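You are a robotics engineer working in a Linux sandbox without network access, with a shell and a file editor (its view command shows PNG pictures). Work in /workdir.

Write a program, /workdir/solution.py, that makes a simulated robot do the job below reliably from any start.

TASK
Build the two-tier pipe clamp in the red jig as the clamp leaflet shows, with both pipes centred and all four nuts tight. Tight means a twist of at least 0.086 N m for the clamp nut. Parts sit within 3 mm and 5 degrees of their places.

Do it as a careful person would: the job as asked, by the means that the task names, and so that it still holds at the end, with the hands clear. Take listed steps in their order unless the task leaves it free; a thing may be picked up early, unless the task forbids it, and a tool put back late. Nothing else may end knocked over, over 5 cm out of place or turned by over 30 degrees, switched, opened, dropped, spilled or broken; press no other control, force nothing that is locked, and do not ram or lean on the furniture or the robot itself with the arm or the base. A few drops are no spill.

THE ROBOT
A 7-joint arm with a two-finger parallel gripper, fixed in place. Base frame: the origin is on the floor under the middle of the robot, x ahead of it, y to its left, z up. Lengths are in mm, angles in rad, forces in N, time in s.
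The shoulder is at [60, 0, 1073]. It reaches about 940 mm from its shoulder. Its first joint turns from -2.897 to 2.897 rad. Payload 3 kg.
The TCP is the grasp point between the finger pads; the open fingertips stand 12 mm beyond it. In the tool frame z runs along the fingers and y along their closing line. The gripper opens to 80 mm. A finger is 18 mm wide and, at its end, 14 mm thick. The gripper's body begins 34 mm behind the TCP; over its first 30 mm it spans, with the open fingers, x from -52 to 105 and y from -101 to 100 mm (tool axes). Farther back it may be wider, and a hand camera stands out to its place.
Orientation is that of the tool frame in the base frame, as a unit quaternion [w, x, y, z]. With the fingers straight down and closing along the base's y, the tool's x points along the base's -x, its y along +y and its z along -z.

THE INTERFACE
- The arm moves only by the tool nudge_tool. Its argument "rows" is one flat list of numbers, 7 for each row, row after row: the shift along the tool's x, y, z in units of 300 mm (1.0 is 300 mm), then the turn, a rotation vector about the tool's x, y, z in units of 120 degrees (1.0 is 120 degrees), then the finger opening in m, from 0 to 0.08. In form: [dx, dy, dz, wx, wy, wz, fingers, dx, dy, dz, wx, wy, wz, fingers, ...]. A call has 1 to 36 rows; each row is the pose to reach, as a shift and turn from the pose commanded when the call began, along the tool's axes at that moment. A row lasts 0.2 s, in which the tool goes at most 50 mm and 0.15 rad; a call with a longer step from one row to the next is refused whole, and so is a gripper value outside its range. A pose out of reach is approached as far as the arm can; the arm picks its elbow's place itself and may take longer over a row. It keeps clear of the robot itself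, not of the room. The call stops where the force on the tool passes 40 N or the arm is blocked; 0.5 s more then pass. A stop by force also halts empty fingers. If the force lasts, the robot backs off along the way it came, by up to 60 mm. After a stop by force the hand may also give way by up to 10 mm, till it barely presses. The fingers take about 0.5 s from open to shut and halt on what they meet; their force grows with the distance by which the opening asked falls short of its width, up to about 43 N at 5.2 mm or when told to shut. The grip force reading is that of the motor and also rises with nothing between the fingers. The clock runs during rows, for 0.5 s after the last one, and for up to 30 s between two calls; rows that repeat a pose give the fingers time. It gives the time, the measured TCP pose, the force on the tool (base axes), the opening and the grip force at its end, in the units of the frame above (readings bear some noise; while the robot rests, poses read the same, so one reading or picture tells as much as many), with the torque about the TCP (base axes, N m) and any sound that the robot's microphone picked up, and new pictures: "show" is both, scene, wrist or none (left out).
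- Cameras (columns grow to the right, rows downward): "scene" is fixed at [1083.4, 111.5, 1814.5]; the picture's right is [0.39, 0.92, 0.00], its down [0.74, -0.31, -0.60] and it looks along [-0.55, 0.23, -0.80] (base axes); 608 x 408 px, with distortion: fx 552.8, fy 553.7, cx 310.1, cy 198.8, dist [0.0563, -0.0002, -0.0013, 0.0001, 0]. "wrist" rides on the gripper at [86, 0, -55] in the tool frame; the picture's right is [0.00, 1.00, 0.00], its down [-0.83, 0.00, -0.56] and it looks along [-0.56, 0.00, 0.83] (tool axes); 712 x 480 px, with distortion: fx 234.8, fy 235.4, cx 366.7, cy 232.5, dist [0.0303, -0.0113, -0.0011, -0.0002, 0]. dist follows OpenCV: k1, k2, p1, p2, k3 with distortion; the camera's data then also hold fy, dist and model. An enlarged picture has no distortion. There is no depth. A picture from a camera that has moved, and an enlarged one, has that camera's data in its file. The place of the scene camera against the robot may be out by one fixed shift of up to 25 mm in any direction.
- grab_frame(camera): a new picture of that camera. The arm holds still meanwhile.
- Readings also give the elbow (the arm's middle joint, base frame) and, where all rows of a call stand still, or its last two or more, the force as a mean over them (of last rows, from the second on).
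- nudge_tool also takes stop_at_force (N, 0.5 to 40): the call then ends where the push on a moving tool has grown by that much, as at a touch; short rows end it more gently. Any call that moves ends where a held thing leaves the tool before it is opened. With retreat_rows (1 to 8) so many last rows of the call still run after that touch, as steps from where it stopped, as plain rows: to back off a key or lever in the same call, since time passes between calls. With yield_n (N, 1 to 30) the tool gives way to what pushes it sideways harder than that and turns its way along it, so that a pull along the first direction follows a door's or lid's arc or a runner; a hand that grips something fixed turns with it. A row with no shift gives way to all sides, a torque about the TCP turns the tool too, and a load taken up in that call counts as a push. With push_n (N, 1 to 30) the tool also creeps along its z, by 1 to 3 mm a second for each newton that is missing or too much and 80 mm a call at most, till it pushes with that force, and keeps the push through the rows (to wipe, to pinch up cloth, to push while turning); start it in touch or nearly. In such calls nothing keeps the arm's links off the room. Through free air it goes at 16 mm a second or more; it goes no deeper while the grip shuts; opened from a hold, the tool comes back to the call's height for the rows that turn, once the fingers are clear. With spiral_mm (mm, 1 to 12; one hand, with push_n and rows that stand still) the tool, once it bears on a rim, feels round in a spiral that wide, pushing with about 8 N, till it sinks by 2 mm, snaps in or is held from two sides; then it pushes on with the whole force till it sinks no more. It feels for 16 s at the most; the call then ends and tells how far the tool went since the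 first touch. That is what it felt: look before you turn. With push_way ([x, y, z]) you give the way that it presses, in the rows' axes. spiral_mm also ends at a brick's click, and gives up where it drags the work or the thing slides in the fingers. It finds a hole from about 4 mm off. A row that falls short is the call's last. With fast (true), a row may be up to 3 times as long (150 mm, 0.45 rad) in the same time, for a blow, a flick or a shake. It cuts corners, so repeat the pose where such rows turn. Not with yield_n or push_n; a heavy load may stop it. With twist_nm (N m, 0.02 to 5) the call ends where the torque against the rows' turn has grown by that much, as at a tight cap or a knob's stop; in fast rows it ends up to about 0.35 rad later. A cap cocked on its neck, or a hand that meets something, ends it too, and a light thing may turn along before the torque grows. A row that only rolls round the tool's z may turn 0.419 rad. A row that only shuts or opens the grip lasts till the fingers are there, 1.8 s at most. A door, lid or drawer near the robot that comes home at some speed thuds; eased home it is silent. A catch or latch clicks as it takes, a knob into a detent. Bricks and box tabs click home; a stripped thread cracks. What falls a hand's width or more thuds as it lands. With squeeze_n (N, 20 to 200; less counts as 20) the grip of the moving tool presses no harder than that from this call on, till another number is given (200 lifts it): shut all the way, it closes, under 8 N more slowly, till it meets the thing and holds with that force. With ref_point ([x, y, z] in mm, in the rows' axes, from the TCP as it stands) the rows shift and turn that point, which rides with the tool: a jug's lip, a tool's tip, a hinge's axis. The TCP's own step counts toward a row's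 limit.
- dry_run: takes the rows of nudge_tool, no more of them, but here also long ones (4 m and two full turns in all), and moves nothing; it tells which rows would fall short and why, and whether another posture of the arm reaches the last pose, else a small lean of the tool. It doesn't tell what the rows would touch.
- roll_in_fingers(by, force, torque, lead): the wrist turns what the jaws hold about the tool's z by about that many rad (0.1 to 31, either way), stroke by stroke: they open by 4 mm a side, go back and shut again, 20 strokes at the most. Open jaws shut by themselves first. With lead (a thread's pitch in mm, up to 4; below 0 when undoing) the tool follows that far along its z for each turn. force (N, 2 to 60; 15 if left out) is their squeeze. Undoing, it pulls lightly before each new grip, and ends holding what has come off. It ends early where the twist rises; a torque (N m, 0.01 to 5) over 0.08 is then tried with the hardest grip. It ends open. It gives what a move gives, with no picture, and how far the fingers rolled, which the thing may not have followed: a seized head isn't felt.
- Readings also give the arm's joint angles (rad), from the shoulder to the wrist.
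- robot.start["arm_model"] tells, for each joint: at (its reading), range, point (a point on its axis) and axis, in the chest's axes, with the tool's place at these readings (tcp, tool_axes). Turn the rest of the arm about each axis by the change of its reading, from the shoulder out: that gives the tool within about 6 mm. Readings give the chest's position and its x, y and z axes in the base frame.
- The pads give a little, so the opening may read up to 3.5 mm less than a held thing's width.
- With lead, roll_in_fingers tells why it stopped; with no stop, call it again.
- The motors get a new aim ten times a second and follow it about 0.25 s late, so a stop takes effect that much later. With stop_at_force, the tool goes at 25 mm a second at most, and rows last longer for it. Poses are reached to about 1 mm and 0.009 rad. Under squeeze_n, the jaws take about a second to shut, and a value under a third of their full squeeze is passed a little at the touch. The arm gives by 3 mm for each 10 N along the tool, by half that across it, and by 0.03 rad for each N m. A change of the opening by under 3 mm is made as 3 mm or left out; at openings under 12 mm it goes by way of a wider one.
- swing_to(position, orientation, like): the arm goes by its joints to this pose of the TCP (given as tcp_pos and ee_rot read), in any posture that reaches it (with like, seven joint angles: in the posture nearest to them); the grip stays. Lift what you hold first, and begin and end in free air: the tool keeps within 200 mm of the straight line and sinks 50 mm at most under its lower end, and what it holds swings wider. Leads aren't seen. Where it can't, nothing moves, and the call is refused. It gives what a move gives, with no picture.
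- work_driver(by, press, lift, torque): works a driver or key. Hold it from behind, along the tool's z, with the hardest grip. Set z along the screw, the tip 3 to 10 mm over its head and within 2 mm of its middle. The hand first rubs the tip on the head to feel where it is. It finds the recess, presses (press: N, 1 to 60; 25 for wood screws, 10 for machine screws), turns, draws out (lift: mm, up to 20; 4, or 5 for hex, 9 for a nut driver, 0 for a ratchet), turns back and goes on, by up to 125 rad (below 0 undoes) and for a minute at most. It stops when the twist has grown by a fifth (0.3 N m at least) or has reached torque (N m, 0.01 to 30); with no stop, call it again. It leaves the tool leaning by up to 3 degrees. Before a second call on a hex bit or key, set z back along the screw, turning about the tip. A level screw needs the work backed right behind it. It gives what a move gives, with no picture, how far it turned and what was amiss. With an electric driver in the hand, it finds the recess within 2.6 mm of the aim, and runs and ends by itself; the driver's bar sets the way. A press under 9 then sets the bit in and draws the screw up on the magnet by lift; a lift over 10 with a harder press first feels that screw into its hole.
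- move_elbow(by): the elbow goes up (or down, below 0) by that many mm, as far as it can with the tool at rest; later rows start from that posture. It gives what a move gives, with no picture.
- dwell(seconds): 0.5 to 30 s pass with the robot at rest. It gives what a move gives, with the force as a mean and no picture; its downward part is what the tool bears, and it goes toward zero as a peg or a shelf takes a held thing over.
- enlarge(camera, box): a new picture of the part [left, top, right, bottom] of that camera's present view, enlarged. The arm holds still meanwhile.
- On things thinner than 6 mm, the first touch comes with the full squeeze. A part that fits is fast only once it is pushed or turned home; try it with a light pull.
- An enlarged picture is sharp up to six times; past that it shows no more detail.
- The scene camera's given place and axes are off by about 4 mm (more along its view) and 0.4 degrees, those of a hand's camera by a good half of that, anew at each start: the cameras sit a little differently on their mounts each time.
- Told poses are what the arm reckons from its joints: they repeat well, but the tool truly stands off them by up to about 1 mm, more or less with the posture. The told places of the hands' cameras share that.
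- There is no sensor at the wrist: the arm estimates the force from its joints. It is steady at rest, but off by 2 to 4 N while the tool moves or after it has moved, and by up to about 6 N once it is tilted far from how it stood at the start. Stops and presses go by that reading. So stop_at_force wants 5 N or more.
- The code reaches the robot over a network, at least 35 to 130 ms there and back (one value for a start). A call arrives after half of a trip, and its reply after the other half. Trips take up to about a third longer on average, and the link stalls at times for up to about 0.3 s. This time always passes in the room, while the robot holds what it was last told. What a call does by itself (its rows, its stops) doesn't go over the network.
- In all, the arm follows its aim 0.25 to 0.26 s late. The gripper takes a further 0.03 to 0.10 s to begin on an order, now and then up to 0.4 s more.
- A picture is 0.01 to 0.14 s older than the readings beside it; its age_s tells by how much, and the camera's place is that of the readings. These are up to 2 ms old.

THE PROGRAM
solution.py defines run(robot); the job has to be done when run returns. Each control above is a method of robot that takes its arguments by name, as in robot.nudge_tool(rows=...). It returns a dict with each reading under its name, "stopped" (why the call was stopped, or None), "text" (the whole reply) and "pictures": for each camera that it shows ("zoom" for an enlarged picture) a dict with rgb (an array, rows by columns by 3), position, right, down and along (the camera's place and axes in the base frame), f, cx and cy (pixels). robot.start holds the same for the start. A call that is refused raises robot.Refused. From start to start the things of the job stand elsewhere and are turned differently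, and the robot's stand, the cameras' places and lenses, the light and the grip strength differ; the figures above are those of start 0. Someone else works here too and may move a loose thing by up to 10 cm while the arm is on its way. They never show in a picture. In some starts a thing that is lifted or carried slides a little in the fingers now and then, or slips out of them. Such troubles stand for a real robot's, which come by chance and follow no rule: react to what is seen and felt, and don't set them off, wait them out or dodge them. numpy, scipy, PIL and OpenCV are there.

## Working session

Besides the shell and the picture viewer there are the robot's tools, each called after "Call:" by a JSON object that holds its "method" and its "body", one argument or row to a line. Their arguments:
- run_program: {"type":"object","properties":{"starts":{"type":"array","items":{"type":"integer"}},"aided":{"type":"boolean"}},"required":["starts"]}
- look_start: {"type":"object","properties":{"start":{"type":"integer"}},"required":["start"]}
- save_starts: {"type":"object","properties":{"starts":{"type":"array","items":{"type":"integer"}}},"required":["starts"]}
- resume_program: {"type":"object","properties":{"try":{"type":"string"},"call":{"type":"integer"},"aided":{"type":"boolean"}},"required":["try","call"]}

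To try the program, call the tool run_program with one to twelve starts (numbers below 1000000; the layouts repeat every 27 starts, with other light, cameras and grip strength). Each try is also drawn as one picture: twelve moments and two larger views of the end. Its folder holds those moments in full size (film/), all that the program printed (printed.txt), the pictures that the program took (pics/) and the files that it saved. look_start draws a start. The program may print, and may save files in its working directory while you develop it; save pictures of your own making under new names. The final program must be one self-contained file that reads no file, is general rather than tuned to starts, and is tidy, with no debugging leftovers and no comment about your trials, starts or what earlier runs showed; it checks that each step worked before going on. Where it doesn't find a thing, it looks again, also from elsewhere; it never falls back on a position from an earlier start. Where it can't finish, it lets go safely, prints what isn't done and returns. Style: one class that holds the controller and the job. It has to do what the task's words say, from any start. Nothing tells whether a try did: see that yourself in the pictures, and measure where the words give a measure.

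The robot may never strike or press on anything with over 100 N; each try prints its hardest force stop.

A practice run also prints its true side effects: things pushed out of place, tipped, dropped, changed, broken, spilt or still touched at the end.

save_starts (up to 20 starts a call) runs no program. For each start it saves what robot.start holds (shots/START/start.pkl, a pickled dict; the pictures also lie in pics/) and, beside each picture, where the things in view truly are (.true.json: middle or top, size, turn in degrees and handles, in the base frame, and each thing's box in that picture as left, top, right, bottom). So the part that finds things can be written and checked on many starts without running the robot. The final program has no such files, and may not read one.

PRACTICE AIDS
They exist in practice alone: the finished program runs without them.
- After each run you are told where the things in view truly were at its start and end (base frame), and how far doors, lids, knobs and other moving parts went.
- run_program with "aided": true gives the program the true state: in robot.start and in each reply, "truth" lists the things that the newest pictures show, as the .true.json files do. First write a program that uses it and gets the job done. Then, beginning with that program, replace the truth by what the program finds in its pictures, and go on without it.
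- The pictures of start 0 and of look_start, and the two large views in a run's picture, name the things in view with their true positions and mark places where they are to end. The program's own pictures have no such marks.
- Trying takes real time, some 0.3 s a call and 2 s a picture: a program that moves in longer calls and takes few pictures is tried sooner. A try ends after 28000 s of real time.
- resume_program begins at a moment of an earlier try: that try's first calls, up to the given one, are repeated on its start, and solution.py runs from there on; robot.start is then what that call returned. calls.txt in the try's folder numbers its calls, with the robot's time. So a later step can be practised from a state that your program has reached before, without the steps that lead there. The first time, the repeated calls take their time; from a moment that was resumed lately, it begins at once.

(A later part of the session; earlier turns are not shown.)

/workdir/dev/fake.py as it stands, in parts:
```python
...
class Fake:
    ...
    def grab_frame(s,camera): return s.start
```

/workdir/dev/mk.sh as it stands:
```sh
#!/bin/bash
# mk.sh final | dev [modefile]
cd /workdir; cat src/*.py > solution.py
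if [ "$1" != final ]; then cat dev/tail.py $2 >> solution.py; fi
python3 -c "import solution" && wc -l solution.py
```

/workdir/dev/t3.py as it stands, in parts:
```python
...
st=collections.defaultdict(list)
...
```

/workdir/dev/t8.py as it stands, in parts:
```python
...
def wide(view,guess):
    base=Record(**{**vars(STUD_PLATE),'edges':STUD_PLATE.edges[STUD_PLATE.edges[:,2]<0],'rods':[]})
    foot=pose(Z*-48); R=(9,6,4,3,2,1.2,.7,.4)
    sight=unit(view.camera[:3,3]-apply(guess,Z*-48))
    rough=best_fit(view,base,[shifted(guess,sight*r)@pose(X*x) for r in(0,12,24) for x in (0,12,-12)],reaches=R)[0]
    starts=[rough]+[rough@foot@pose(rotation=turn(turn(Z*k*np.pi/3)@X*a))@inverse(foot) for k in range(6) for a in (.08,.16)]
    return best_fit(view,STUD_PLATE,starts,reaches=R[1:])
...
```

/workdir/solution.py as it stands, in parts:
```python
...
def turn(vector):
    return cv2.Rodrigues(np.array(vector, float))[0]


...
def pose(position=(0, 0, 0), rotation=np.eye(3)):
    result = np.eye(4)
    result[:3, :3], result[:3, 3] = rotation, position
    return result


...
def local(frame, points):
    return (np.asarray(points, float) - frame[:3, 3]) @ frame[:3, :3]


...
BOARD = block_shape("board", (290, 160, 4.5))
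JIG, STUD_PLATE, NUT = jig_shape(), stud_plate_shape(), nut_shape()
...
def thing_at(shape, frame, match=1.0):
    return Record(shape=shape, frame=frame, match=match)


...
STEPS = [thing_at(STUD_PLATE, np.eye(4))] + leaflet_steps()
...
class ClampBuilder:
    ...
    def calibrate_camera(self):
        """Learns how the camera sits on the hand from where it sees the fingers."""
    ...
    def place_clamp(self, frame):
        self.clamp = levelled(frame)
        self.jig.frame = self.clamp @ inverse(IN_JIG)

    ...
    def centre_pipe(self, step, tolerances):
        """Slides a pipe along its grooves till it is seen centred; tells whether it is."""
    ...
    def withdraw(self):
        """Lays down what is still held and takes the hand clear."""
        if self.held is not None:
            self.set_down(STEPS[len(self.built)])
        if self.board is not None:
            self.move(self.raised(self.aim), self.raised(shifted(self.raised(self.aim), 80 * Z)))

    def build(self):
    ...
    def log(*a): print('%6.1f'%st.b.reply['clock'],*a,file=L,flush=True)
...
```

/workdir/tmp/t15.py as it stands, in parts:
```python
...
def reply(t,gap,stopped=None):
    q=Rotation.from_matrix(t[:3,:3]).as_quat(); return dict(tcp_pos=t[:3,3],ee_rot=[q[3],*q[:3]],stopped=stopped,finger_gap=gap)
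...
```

```bash
cd /workdir; tail -12 runs/032_start160/calls.txt; cat runs/032_start160/printed.txt; ls runs/032_start160 runs/036_start160; cat tmp/t22.py | head -40; cat tmp/t26.py | head -40; grep -n "IN_JIG =\|^BOARD\|^STEPS\|^def steps\|THICK_PIPE\b" src/*.py | head
```

```text
629 1067.1 s nudge_tool
630 1078.0 s roll_in_fingers
631 1078.0 s enlarge
632 1079.1 s nudge_tool
633 1080.1 s nudge_tool
634 1081.0 s nudge_tool
635 1082.0 s nudge_tool
636 1082.1 s dry_run
637 1084.0 s nudge_tool
638 1084.1 s enlarge
639 1084.6 s enlarge
640 1086.6 s nudge_tool
Going for the nut again: the nut could not be fitted as it was held.
Going for the nut again: the nut could not be fitted as it was held.
The clamp is built and its four nuts are tight.
runs/032_start160:
calls.txt
film
film.png
pics
printed.txt
solution.py

runs/036_start160:
calls.txt
film
film.png
pics
printed.txt
solution.py
import sys; sys.path.insert(0,'/workdir/dev')
from common import *
import json
def calib(run,start):
    d=json.load(open('/workdir/runs/%03d_start%d/pics/000_wrist.json'%(run,start)))
    v=loadp(run,start,2)
    s=pickle.load(open('/workdir/shots/%d/start.pkl'%start,'rb')); b=ClampBuilder(Record(start=s))
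    tool=v.told@inverse(b.mount)
    guesses=[tool@pose(shift) for shift in product((0,-4,4),(0,-3,3),(0,-4,4,-8,8))]
    seen,m=best_fit(v,finger_marks(),guesses,slack=(5,5,5,.002,.002,.002))
    b.correction=inverse(v.told)@tool@inverse(seen)@v.camera
    return b,m
if __name__=='__main__':
    b,m=calib(32,160); print(m,b.correction[:3,3])
    clamp=pose((262,609,814.5),turn(Z*np.radians(6))); ims=[]
    for n,built in ((195,3),(196,3),(211,4),(220,5),(247,6),(265,6),(386,10),(387,10),(692,19),(693,19)):
        v=loadp(32,160,n,b.correction); parts=[thing_at(s.shape,clamp@s.frame) for s in STEPS[:max(built,4)]]
        v.screens=parts[1:]
        c,m=best_fit(v,STUD_PLATE,[shifted(clamp,(x,y,0)) for x,y in product((-3,0,3),repeat=2)],slack=STANDING)
        v.screens=[thing_at(s.shape,c@s.frame) for s in STEPS[:max(built,4)] if s.shape is not THICK_PIPE]
        seat=c@STEPS[3].frame
        r=[fit(v,THICK_PIPE,seat@pose(X*x),slack=STANDING) for x in range(-9,10,3)]
        print(n,c[:3,3],'%.2f'%m,[('%.1f'%local(seat,f[:3,3])[0],'%.2f'%k) for f,k in r])
        f=max(r,key=lambda x:x[1])[0]
        im=np.ascontiguousarray(np.clip(255*(v.rgb/255.)**0.7,0,255).astype(np.uint8))
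        for sh,fr,col in((THICK_PIPE,f,(0,255,255)),(STUD_PLATE,c,(255,255,0))):
            v.screens=[]
            for p in visible_edges(v,sh,fr)[1]: cv2.circle(im,(int(p[0]*16),int(p[1]*16)),14,col,-1,cv2.LINE_AA,4)
        if n in(195,196,211,387): ims.append(im)
    sheet(ims,2,712)
import sys; sys.path.insert(0,'/workdir/dev')
from common import *
import re
seen=set()
for f in sorted(glob.glob('/workdir/runs/0[23]*/survey.pkl'))[::-1]:
    run,start=map(int,re.search(r'(\d+)_start(\d+)',f).groups())
    if start%27 in seen: continue
    seen.add(start%27)
    b=builder(run,start,19); b.loose=[]; b.opening=35; out=[]
    b.aim=b.wrist_pose(b.clamp[:3,3]+Z*100,0)
    def tr(t,*o): out.append(t); return True
    b.travel=tr; s=STEPS[3]; b.view_pipe(s,False); t=out[0]; b.aim=t
    txt='%2d view cam %s strain %.1f wt %.1f intr %.0f |'%(start%27,local(b.clamp@s.frame,(t@b.mount)[:3,3]).round(),b.strain(t),b.wrist_turn(t),b.intrusion(b.outline(t)))
    for off in (3,-3,14,-14):
        g,st=b.plan_slide(s,off); pts=np.vstack([b.arm_points(shifted(g,d+Z*z),35,25) for d in(0*X,st) for z in range(0,90,10)])
        txt+=' %d: x%.0f s%.1f g%.1f i%.0f'%(off,local(b.clamp,g[:3,3])[0],b.strain(g),gaps(pts,[b.board]+b.assembly(s)+b.supports).min(),b.intrusion(pts))
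    print(txt)
src/b_shapes.py:135:BOARD = block_shape("board", (290, 160, 4.5))
src/b_shapes.py:139:THICK_PIPE, THIN_PIPE = pipe_shape("thick pipe", 12.5), pipe_shape("thin pipe", 9)
src/e_hand.py:134:    for shell, pipe, plate in ((GREEN, THICK_PIPE, SPACER), (BLACK, THIN_PIPE, COVER)):
src/e_hand.py:152:STEPS = [thing_at(STUD_PLATE, np.eye(4))] + leaflet_steps()
src/e_hand.py:153:KINDS = [STUD_PLATE, GREEN, BLACK, SPACER, COVER, THICK_PIPE, THIN_PIPE, NUT]
src/e_hand.py:154:IN_JIG = pose(Z * 55)
src/e_hand.py:158:            **{pipe.name: [(x, (10, pipe.half[1] + 9, 8)) for x in (63, -63)] for pipe in (THICK_PIPE, THIN_PIPE)}}
src/f_job.py:745:        covered = step.shape is THICK_PIPE and self.is_built()
```

```bash
cd /workdir && cat > dev/m_res160.py <<'EOF'
MAXSET,MAXREAL=9,3000
_run=run
def run(robot):
    robot.start['pictures']=robot.grab_frame(camera='wrist')['pictures']; robot.start.setdefault('arm_model',{'point':[[60,0,0]]})
    _run(robot)
def MODE(b,log):
    R=turn(Z*np.radians(6))
    b.calibrate_camera()
    b.board,b.jig=thing_at(BOARD,pose((262.5,610,744.5),R)),thing_at(JIG,pose((262.5,610,760),R)); b.place_clamp(pose((262.5,610,814.5),R))
    b.built=list(STEPS)
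    def truth():
        t=b.robot.grab_frame(camera='scene').get('truth') or []
        t=t if isinstance(t,list) else sum(t.values(),[])
        d={x['name']:np.array(x['centre']) for x in t if 'centre' in x}
        return {k[:5]:((v-d['stud plate'])@R).round(1).tolist() for k,v in d.items() if 'pipe' in k or 'jig' in k},d['stud plate']
    seating=b.seating; inj=[0]
    def s2(st):
        r=seating(st); log('SEEN',st.shape.name,r,'TRUE',*truth()); d=inj[0]; inj[0]=0
        return None if r is None else r-d
    b.seating=s2
    me=b.move_exactly
    def me2(t):
        try: me(t)
        finally: log('  slid F',b.reply['wrist_force'],'gap',b.reply['finger_gap'],'miss',local(b.clamp,t[:3,3])-local(b.clamp,b.tool[:3,3]))
    b.move_exactly=me2
    for d in INJECT:
        inj[0]=d; log('INJECT',d)
        if d: b.centre_pipe(STEPS[3],[.1])
        log('RESULT',b.centre_pipe(STEPS[3],(1.6,1.6,2,2.5,2.5)))
    b.seating(STEPS[10]); b.withdraw()
INJECT=(0,6,-8)
EOF
grep -n "truth" runs/036_start160/solution.py | head; cat runs/036_start160/printed.txt | cut -c1-600; dev/mk.sh dev dev/m_res160.py
```

```text
3:    t=r['truth']
<class 'list'> [{'name': 'thick steel pipe', 'centre': [262.0, 610.0, 792.0], 'size': [25.0, 25.0, 170.0], 'yaw': -83.0, 'tilt': 90, 'foot_top_z': [779.0, 804.0]}, {'name': 'thin steel pipe', 'centre': [263.0, 610.0, 832.0], 'size': [18.0, 18.0, 170.0], 'yaw': -84.0, 'tilt': 90, 'foot_top_z': [822.0, 841.0]}]
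1837 solution.py
```

Call:
{"method": "resume_program", "body": {
  "try": "032_start160",
  "call": 640,
  "aided": true
}}

```text
start 160: the program ran to its end; ended at 1200 s after 106 calls; force stops 0; side effects: none; picture: runs/050_start160/film.png
truly, at the start (base frame, mm): red clamp jig middle [263.0, 610.0, 760.0], turned 6.0 degrees; stud plate middle [252.0, 719.0, 807.0], turned 6.0 degrees; green half shell middle [139.0, 487.0, 759.0], turned 6.0 degrees; green half shell middle [-33.0, 713.0, 759.0], turned -88.0 degrees; thick steel pipe middle [274.0, 495.0, 761.0], turned -85.0 degrees; green half shell middle [20.0, 475.0, 759.0], turned 6.0 degrees; green half shell middle [129.0, 591.0, 759.0], turned 6.0 degrees; gold spacer plate middle [408.0, 514.0, 759.0], turned 6.0 degrees; gold spacer plate middle [468.0, 520.0, 759.0], turned 6.0 degrees; black half shell middle [69.0, 585.0, 757.0], turned 6.0 degrees; black half shell middle [-16.0, 635.0, 757.0], turned -65.0 degrees; thin steel pipe middle [441.0, 738.0, 758.0], turned 96.0 degrees; black half shell middle [118.0, 696.0, 757.0], turned 6.0 degrees; black half shell middle [59.0, 690.0, 757.0], turned 6.0 degrees; silver cover plate middle [398.0, 613.0, 760.0], turned 6.0 degrees; silver cover plate middle [458.0, 619.0, 760.0], turned 6.0 degrees
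truly, at the end (base frame, mm): red clamp jig middle [262.0, 610.0, 760.0], turned 5.0 degrees; stud plate middle [262.0, 610.0, 815.0], turned 5.0 degrees; green half shell middle [312.0, 614.0, 782.0], turned 5.0 degrees; green half shell middle [212.0, 605.0, 782.0], turned -175.0 degrees; thick steel pipe middle [262.0, 609.0, 791.0], turned -84.0 degrees; green half shell middle [212.0, 605.0, 802.0], turned 6.0 degrees; green half shell middle [312.0, 614.0, 802.0], turned 5.0 degrees; gold spacer plate middle [312.0, 613.0, 814.0], turned 5.0 degrees; gold spacer plate middle [213.0, 605.0, 814.0], turned 5.0 degrees; black half shell middle [312.0, 614.0, 824.0], turned 5.0 degrees; black half shell middle [213.0, 606.0, 824.0], turned 5.0 degrees; thin steel pipe middle [261.0, 609.0, 831.0], turned -85.0 degrees; black half shell middle [313.0, 614.0, 840.0], turned 5.0 degrees; black half shell middle [213.0, 605.0, 840.0], turned 5.0 degrees; silver cover plate middle [312.0, 614.0, 851.0], turned 5.0 degrees; silver cover plate middle [213.0, 605.0, 851.0], turned 5.0 degrees
built 19 real 318 []
```

```bash
cd /workdir; cut -c1-230 runs/050_start160/log.txt
```

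```text
1087.9   v1 best_fit fingers m0.74 d [ 0.3 -1.1  2.2] a0.1 at [ 255.1  677.6 1023. ] y-84.4 t167.6
1087.9 INJECT 0
1091.0   v2 fit stud plate m0.65 d [-0.4 -0.8  0.8] a0.4 at [262.1 609.2 815.3] y5.6 t0.0
1091.0   v2 best_fit stud plate m0.65 d [-0.  0.  0.] a0.0 at [262.1 609.2 815.3] y5.6 t0.1
1091.0   v3 best_fit thick pipe m0.68 d [20.6  2.6 -1.1] a0.6 at [258.8 609.5 791.2] y6.2 t0.0
1091.0  seating -3.2311529586083014
1091.0 SEEN thick pipe -3.2311529586083014 TRUE {'red c': [1.0, -0.1, -55.0], 'thick': [-3.1, -0.7, -24.0], 'thin ': [-0.1, -1.0, 16.0]} [262. 609. 815.]
1101.0   felt short 0.0 F [-0.3, 1.7, -0.3]
1104.3   slid F [0.7, 4.3, 1.1] gap 24.4 miss [ 0.2 -0.2  0.1]
1110.1   v4 fit stud plate m0.72 d [-0.   0.5  0.1] a0.4 at [262.1 609.7 815.4] y5.1 t0.0
1110.1   v5 best_fit thick pipe m0.68 d [23.8  2.8 -1.2] a0.6 at [262.  610.4 791.2] y5.7 t0.0
1110.1  seating -0.01153740259728275
1110.1 SEEN thick pipe -0.01153740259728275 TRUE {'red c': [1.0, -0.1, -55.0], 'thick': [1.0, -0.1, -24.0], 'thin ': [0.0, 0.0, 16.0]} [262. 609. 815.]
1110.1 RESULT True
1110.1 INJECT 6
1112.4   v6 fit stud plate m0.68 d [-0.1  0.  -0.2] a0.1 at [261.9 609.7 815.2] y5.1 t0.0
1112.4   v7 best_fit thick pipe m0.70 d [23.9  2.9 -1.1] a0.7 at [261.9 610.5 791.1] y5.8 t0.0
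1112.4  seating 0.08623593219857664
1112.4 SEEN thick pipe 0.08623593219857664 TRUE {'red c': [1.0, -0.1, -55.0], 'thick': [1.0, -0.1, -24.0], 'thin ': [0.0, 0.0, 16.0]} [262. 609. 815.]
1122.1   felt short 0.0 F [0.4, 2.2, 0.9]
1125.4   slid F [1.4, 2.0, 0.2] gap 24.4 miss [ 0.2 -0.1  0.2]
1131.2   v8 fit stud plate m0.67 d [0.2 0.1 0.2] a0.1 at [262.1 609.9 815.4] y4.9 t0.0
1131.2   v8 best_fit stud plate m0.67 d [-0.  0. -0.] a0.0 at [262.1 609.9 815.4] y4.9 t0.1
1131.2   v9 best_fit thick pipe m0.70 d [29.3  3.4 -1.1] a0.6 at [267.5 611.2 791.2] y5.6 t0.0
1131.2  seating 5.515925206667553
1131.2 SEEN thick pipe 5.515925206667553 TRUE {'red c': [1.0, -0.1, -55.0], 'thick': [6.1, 0.4, -24.0], 'thin ': [0.0, 0.0, 16.0]} [262. 609. 815.]
1141.4   felt short 0.1 F [0.0, 2.4, 1.2]
1145.4   slid F [-0.5, 1.8, 2.3] gap 24.4 miss [0.1 0.  0.4]
1151.2   v10 fit stud plate m0.68 d [-0.2 -0.   0.2] a0.1 at [261.9 609.9 815.6] y4.8 t0.0
1151.2   v11 best_fit thick pipe m0.64 d [23.9  2.8 -1.2] a0.7 at [261.9 610.6 791.4] y5.5 t0.0
1151.2  seating 0.05984104401160552
1151.2 SEEN thick pipe 0.05984104401160552 TRUE {'red c': [1.0, -0.1, -55.0], 'thick': [1.0, -0.1, -24.0], 'thin ': [0.0, 0.0, 16.0]} [262. 609. 815.]
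1151.2 RESULT True
1151.2 INJECT -8
1153.5   v12 fit stud plate m0.66 d [ 0.1 -0.1 -0.2] a0.1 at [262.  609.7 815.4] y4.9 t0.0
1153.5   v12 best_fit stud plate m0.66 d [-0.  0. -0.] a0.0 at [262.  609.8 815.4] y4.9 t0.1
1153.5   v13 best_fit thick pipe m0.67 d [23.9  2.7 -1.2] a0.7 at [262.  610.4 791.3] y5.5 t0.0
1153.5  seating 0.03904056774503977
1153.5 SEEN thick pipe 0.03904056774503977 TRUE {'red c': [1.0, -0.1, -55.0], 'thick': [1.0, -0.1, -24.0], 'thin ': [0.0, 0.0, 16.0]} [262. 609. 815.]
1163.6   felt short 0.8 F [0.2, 0.7, 0.7]
1166.9   slid F [2.4, 6.2, 0.0] gap 24.2 miss [ 0.3 -0.2 -0.1]
1173.3   v14 fit stud plate m0.68 d [-0.6 -0.1 -0.2] a0.0 at [261.4 609.7 815.2] y4.9 t0.0
1173.3   v14 best_fit stud plate m0.68 d [-0.  0. -0.] a0.0 at [261.4 609.7 815.2] y4.9 t0.1
1173.3   v15 best_fit thick pipe m0.66 d [16.1  1.9 -0.9] a0.6 at [253.6 609.5 791.3] y5.5 t0.0
1173.3  seating -7.825589429152103
1173.3 SEEN thick pipe -7.825589429152103 TRUE {'red c': [1.0, -0.1, -55.0], 'thick': [-8.1, -0.2, -24.0], 'thin ': [0.0, 0.0, 16.0]} [262. 609. 815.]
1183.3   felt short 0.0 F [0.5, 1.2, -0.1]
1185.8    before dwell [178.6, 601.7, 793.2]
1185.8    call dwell {'seconds': 0.8} ->  t 1187.2 tcp [178.6, 601.8, 793.2] F [1.6, 0.8, 2.5] T [-0.19, -0.04, -0.06] gap 24.4 q7 -0.691
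1188.0    before dwell [177.5, 601.9, 793.4]
1188.0    call dwell {'seconds': 0.8} ->  t 1189.3 tcp [177.3, 601.9, 793.3] F [1.2, -0.1, 3.1] T [-0.07, -0.17, -0.07] gap 24.4 q7 -0.703
1189.3   slid F [1.2, -0.1, 3.1] gap 24.4 miss [ 0.2 -0.2 -0.1]
1195.2   v16 fit stud plate m0.68 d [0.4 0.4 0.1] a0.3 at [261.9 610.  815.3] y4.6 t0.0
1195.2   v16 best_fit stud plate m0.68 d [-0.  0. -0.] a0.0 at [261.8 610.1 815.3] y4.6 t0.1
1195.2   v17 best_fit thick pipe m0.70 d [23.2  2.4 -1.1] a0.6 at [261.2 610.6 791.1] y5.2 t0.0
1195.2  seating -0.6367307445474535
1195.2 SEEN thick pipe -0.6367307445474535 TRUE {'red c': [0.0, 0.0, -55.0], 'thick': [-0.1, -1.0, -24.0], 'thin ': [-1.1, -0.9, 16.0]} [262. 610. 815.]
1195.2 RESULT True
1197.8   v18 fit stud plate m0.77 d [-0.2  0.1  0.3] a0.1 at [261.7 610.1 815.5] y4.6 t0.1
1197.8   v19 best_fit thin pipe m0.55 d [23.1  2.1 -1.2] a0.2 at [260.8 610.3 831.3] y4.8 t0.0
1197.8  seating -0.8145717164256603
1197.8 SEEN thin pipe -0.8145717164256603 TRUE {'red c': [0.0, 0.0, -55.0], 'thick': [-0.1, -1.0, -24.0], 'thin ': [-1.1, -0.9, 16.0]} [262. 610. 815.]
```

View /workdir/runs/050_start160/film.png

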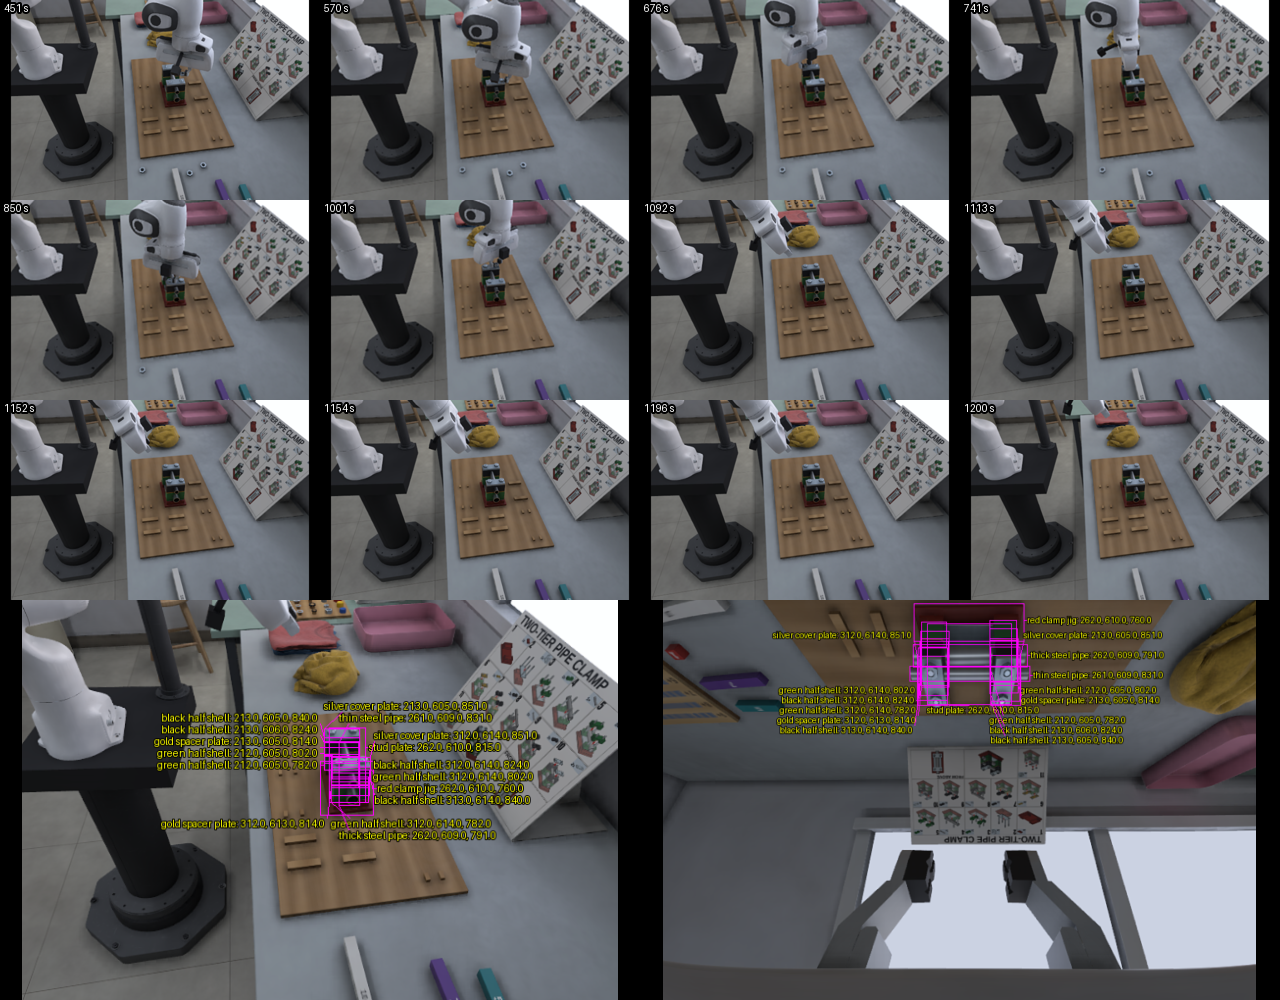

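```bash
cd /workdir; cat > dev/m_pipes.py <<'EOF'
MAXSET,MAXREAL=30,16000
def MODE(b,log):
    rng=np.random.default_rng(int(b.wide.rgb.sum())); check,seating=b.check_pipes,b.seating; inj=[0]; seen=[]
    def truth():
        t=b.robot.grab_frame(camera='scene').get('truth') or []
        d={x['name']:np.array(x['centre']) for x in t if 'centre' in x}
        return {k[:5]:((v-d.get('stud plate',b.clamp[:3,3]))@b.clamp[:3,:3]).round(1).tolist() for k,v in d.items() if 'pipe' in k}
    def s2(st):
        r=seating(st); t=truth(); log('SEEN',st.shape.name,r,'TRUE',t); d=inj[0]; inj[0]=0
        seen.append('%s/%s'%(None if r is None else round(float(r),1),t.get(st.shape.name[:5],[None])[0]))
        return None if r is None else r-d
    def check2():
        b.seating=s2
        try: check()
        finally: print('check',*seen); seen.clear()
        for st in (STEPS[3],STEPS[10]):
            inj[0]=d=rng.uniform(3,6)*rng.choice([-1,1]); log('INJECT',d); b.centre_pipe(st,[.1]); print('shift %.1f'%d,end=' ')
        seen.clear()
        try: check()
        finally: print('check',*seen)
    b.check_pipes=check2; b.build()
EOF
dev/mk.sh dev dev/m_pipes.py; python3 -c "
import solution as s; print([x.shape.name for x in s.STEPS])"
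```

```text
1827 solution.py
['stud plate', 'green half shell', 'green half shell', 'thick pipe', 'green half shell', 'green half shell', 'gold spacer plate', 'gold spacer plate', 'black half shell', 'black half shell', 'thin pipe', 'black half shell', 'black half shell', 'silver cover plate', 'silver cover plate', 'nut', 'nut', 'nut', 'nut']
```

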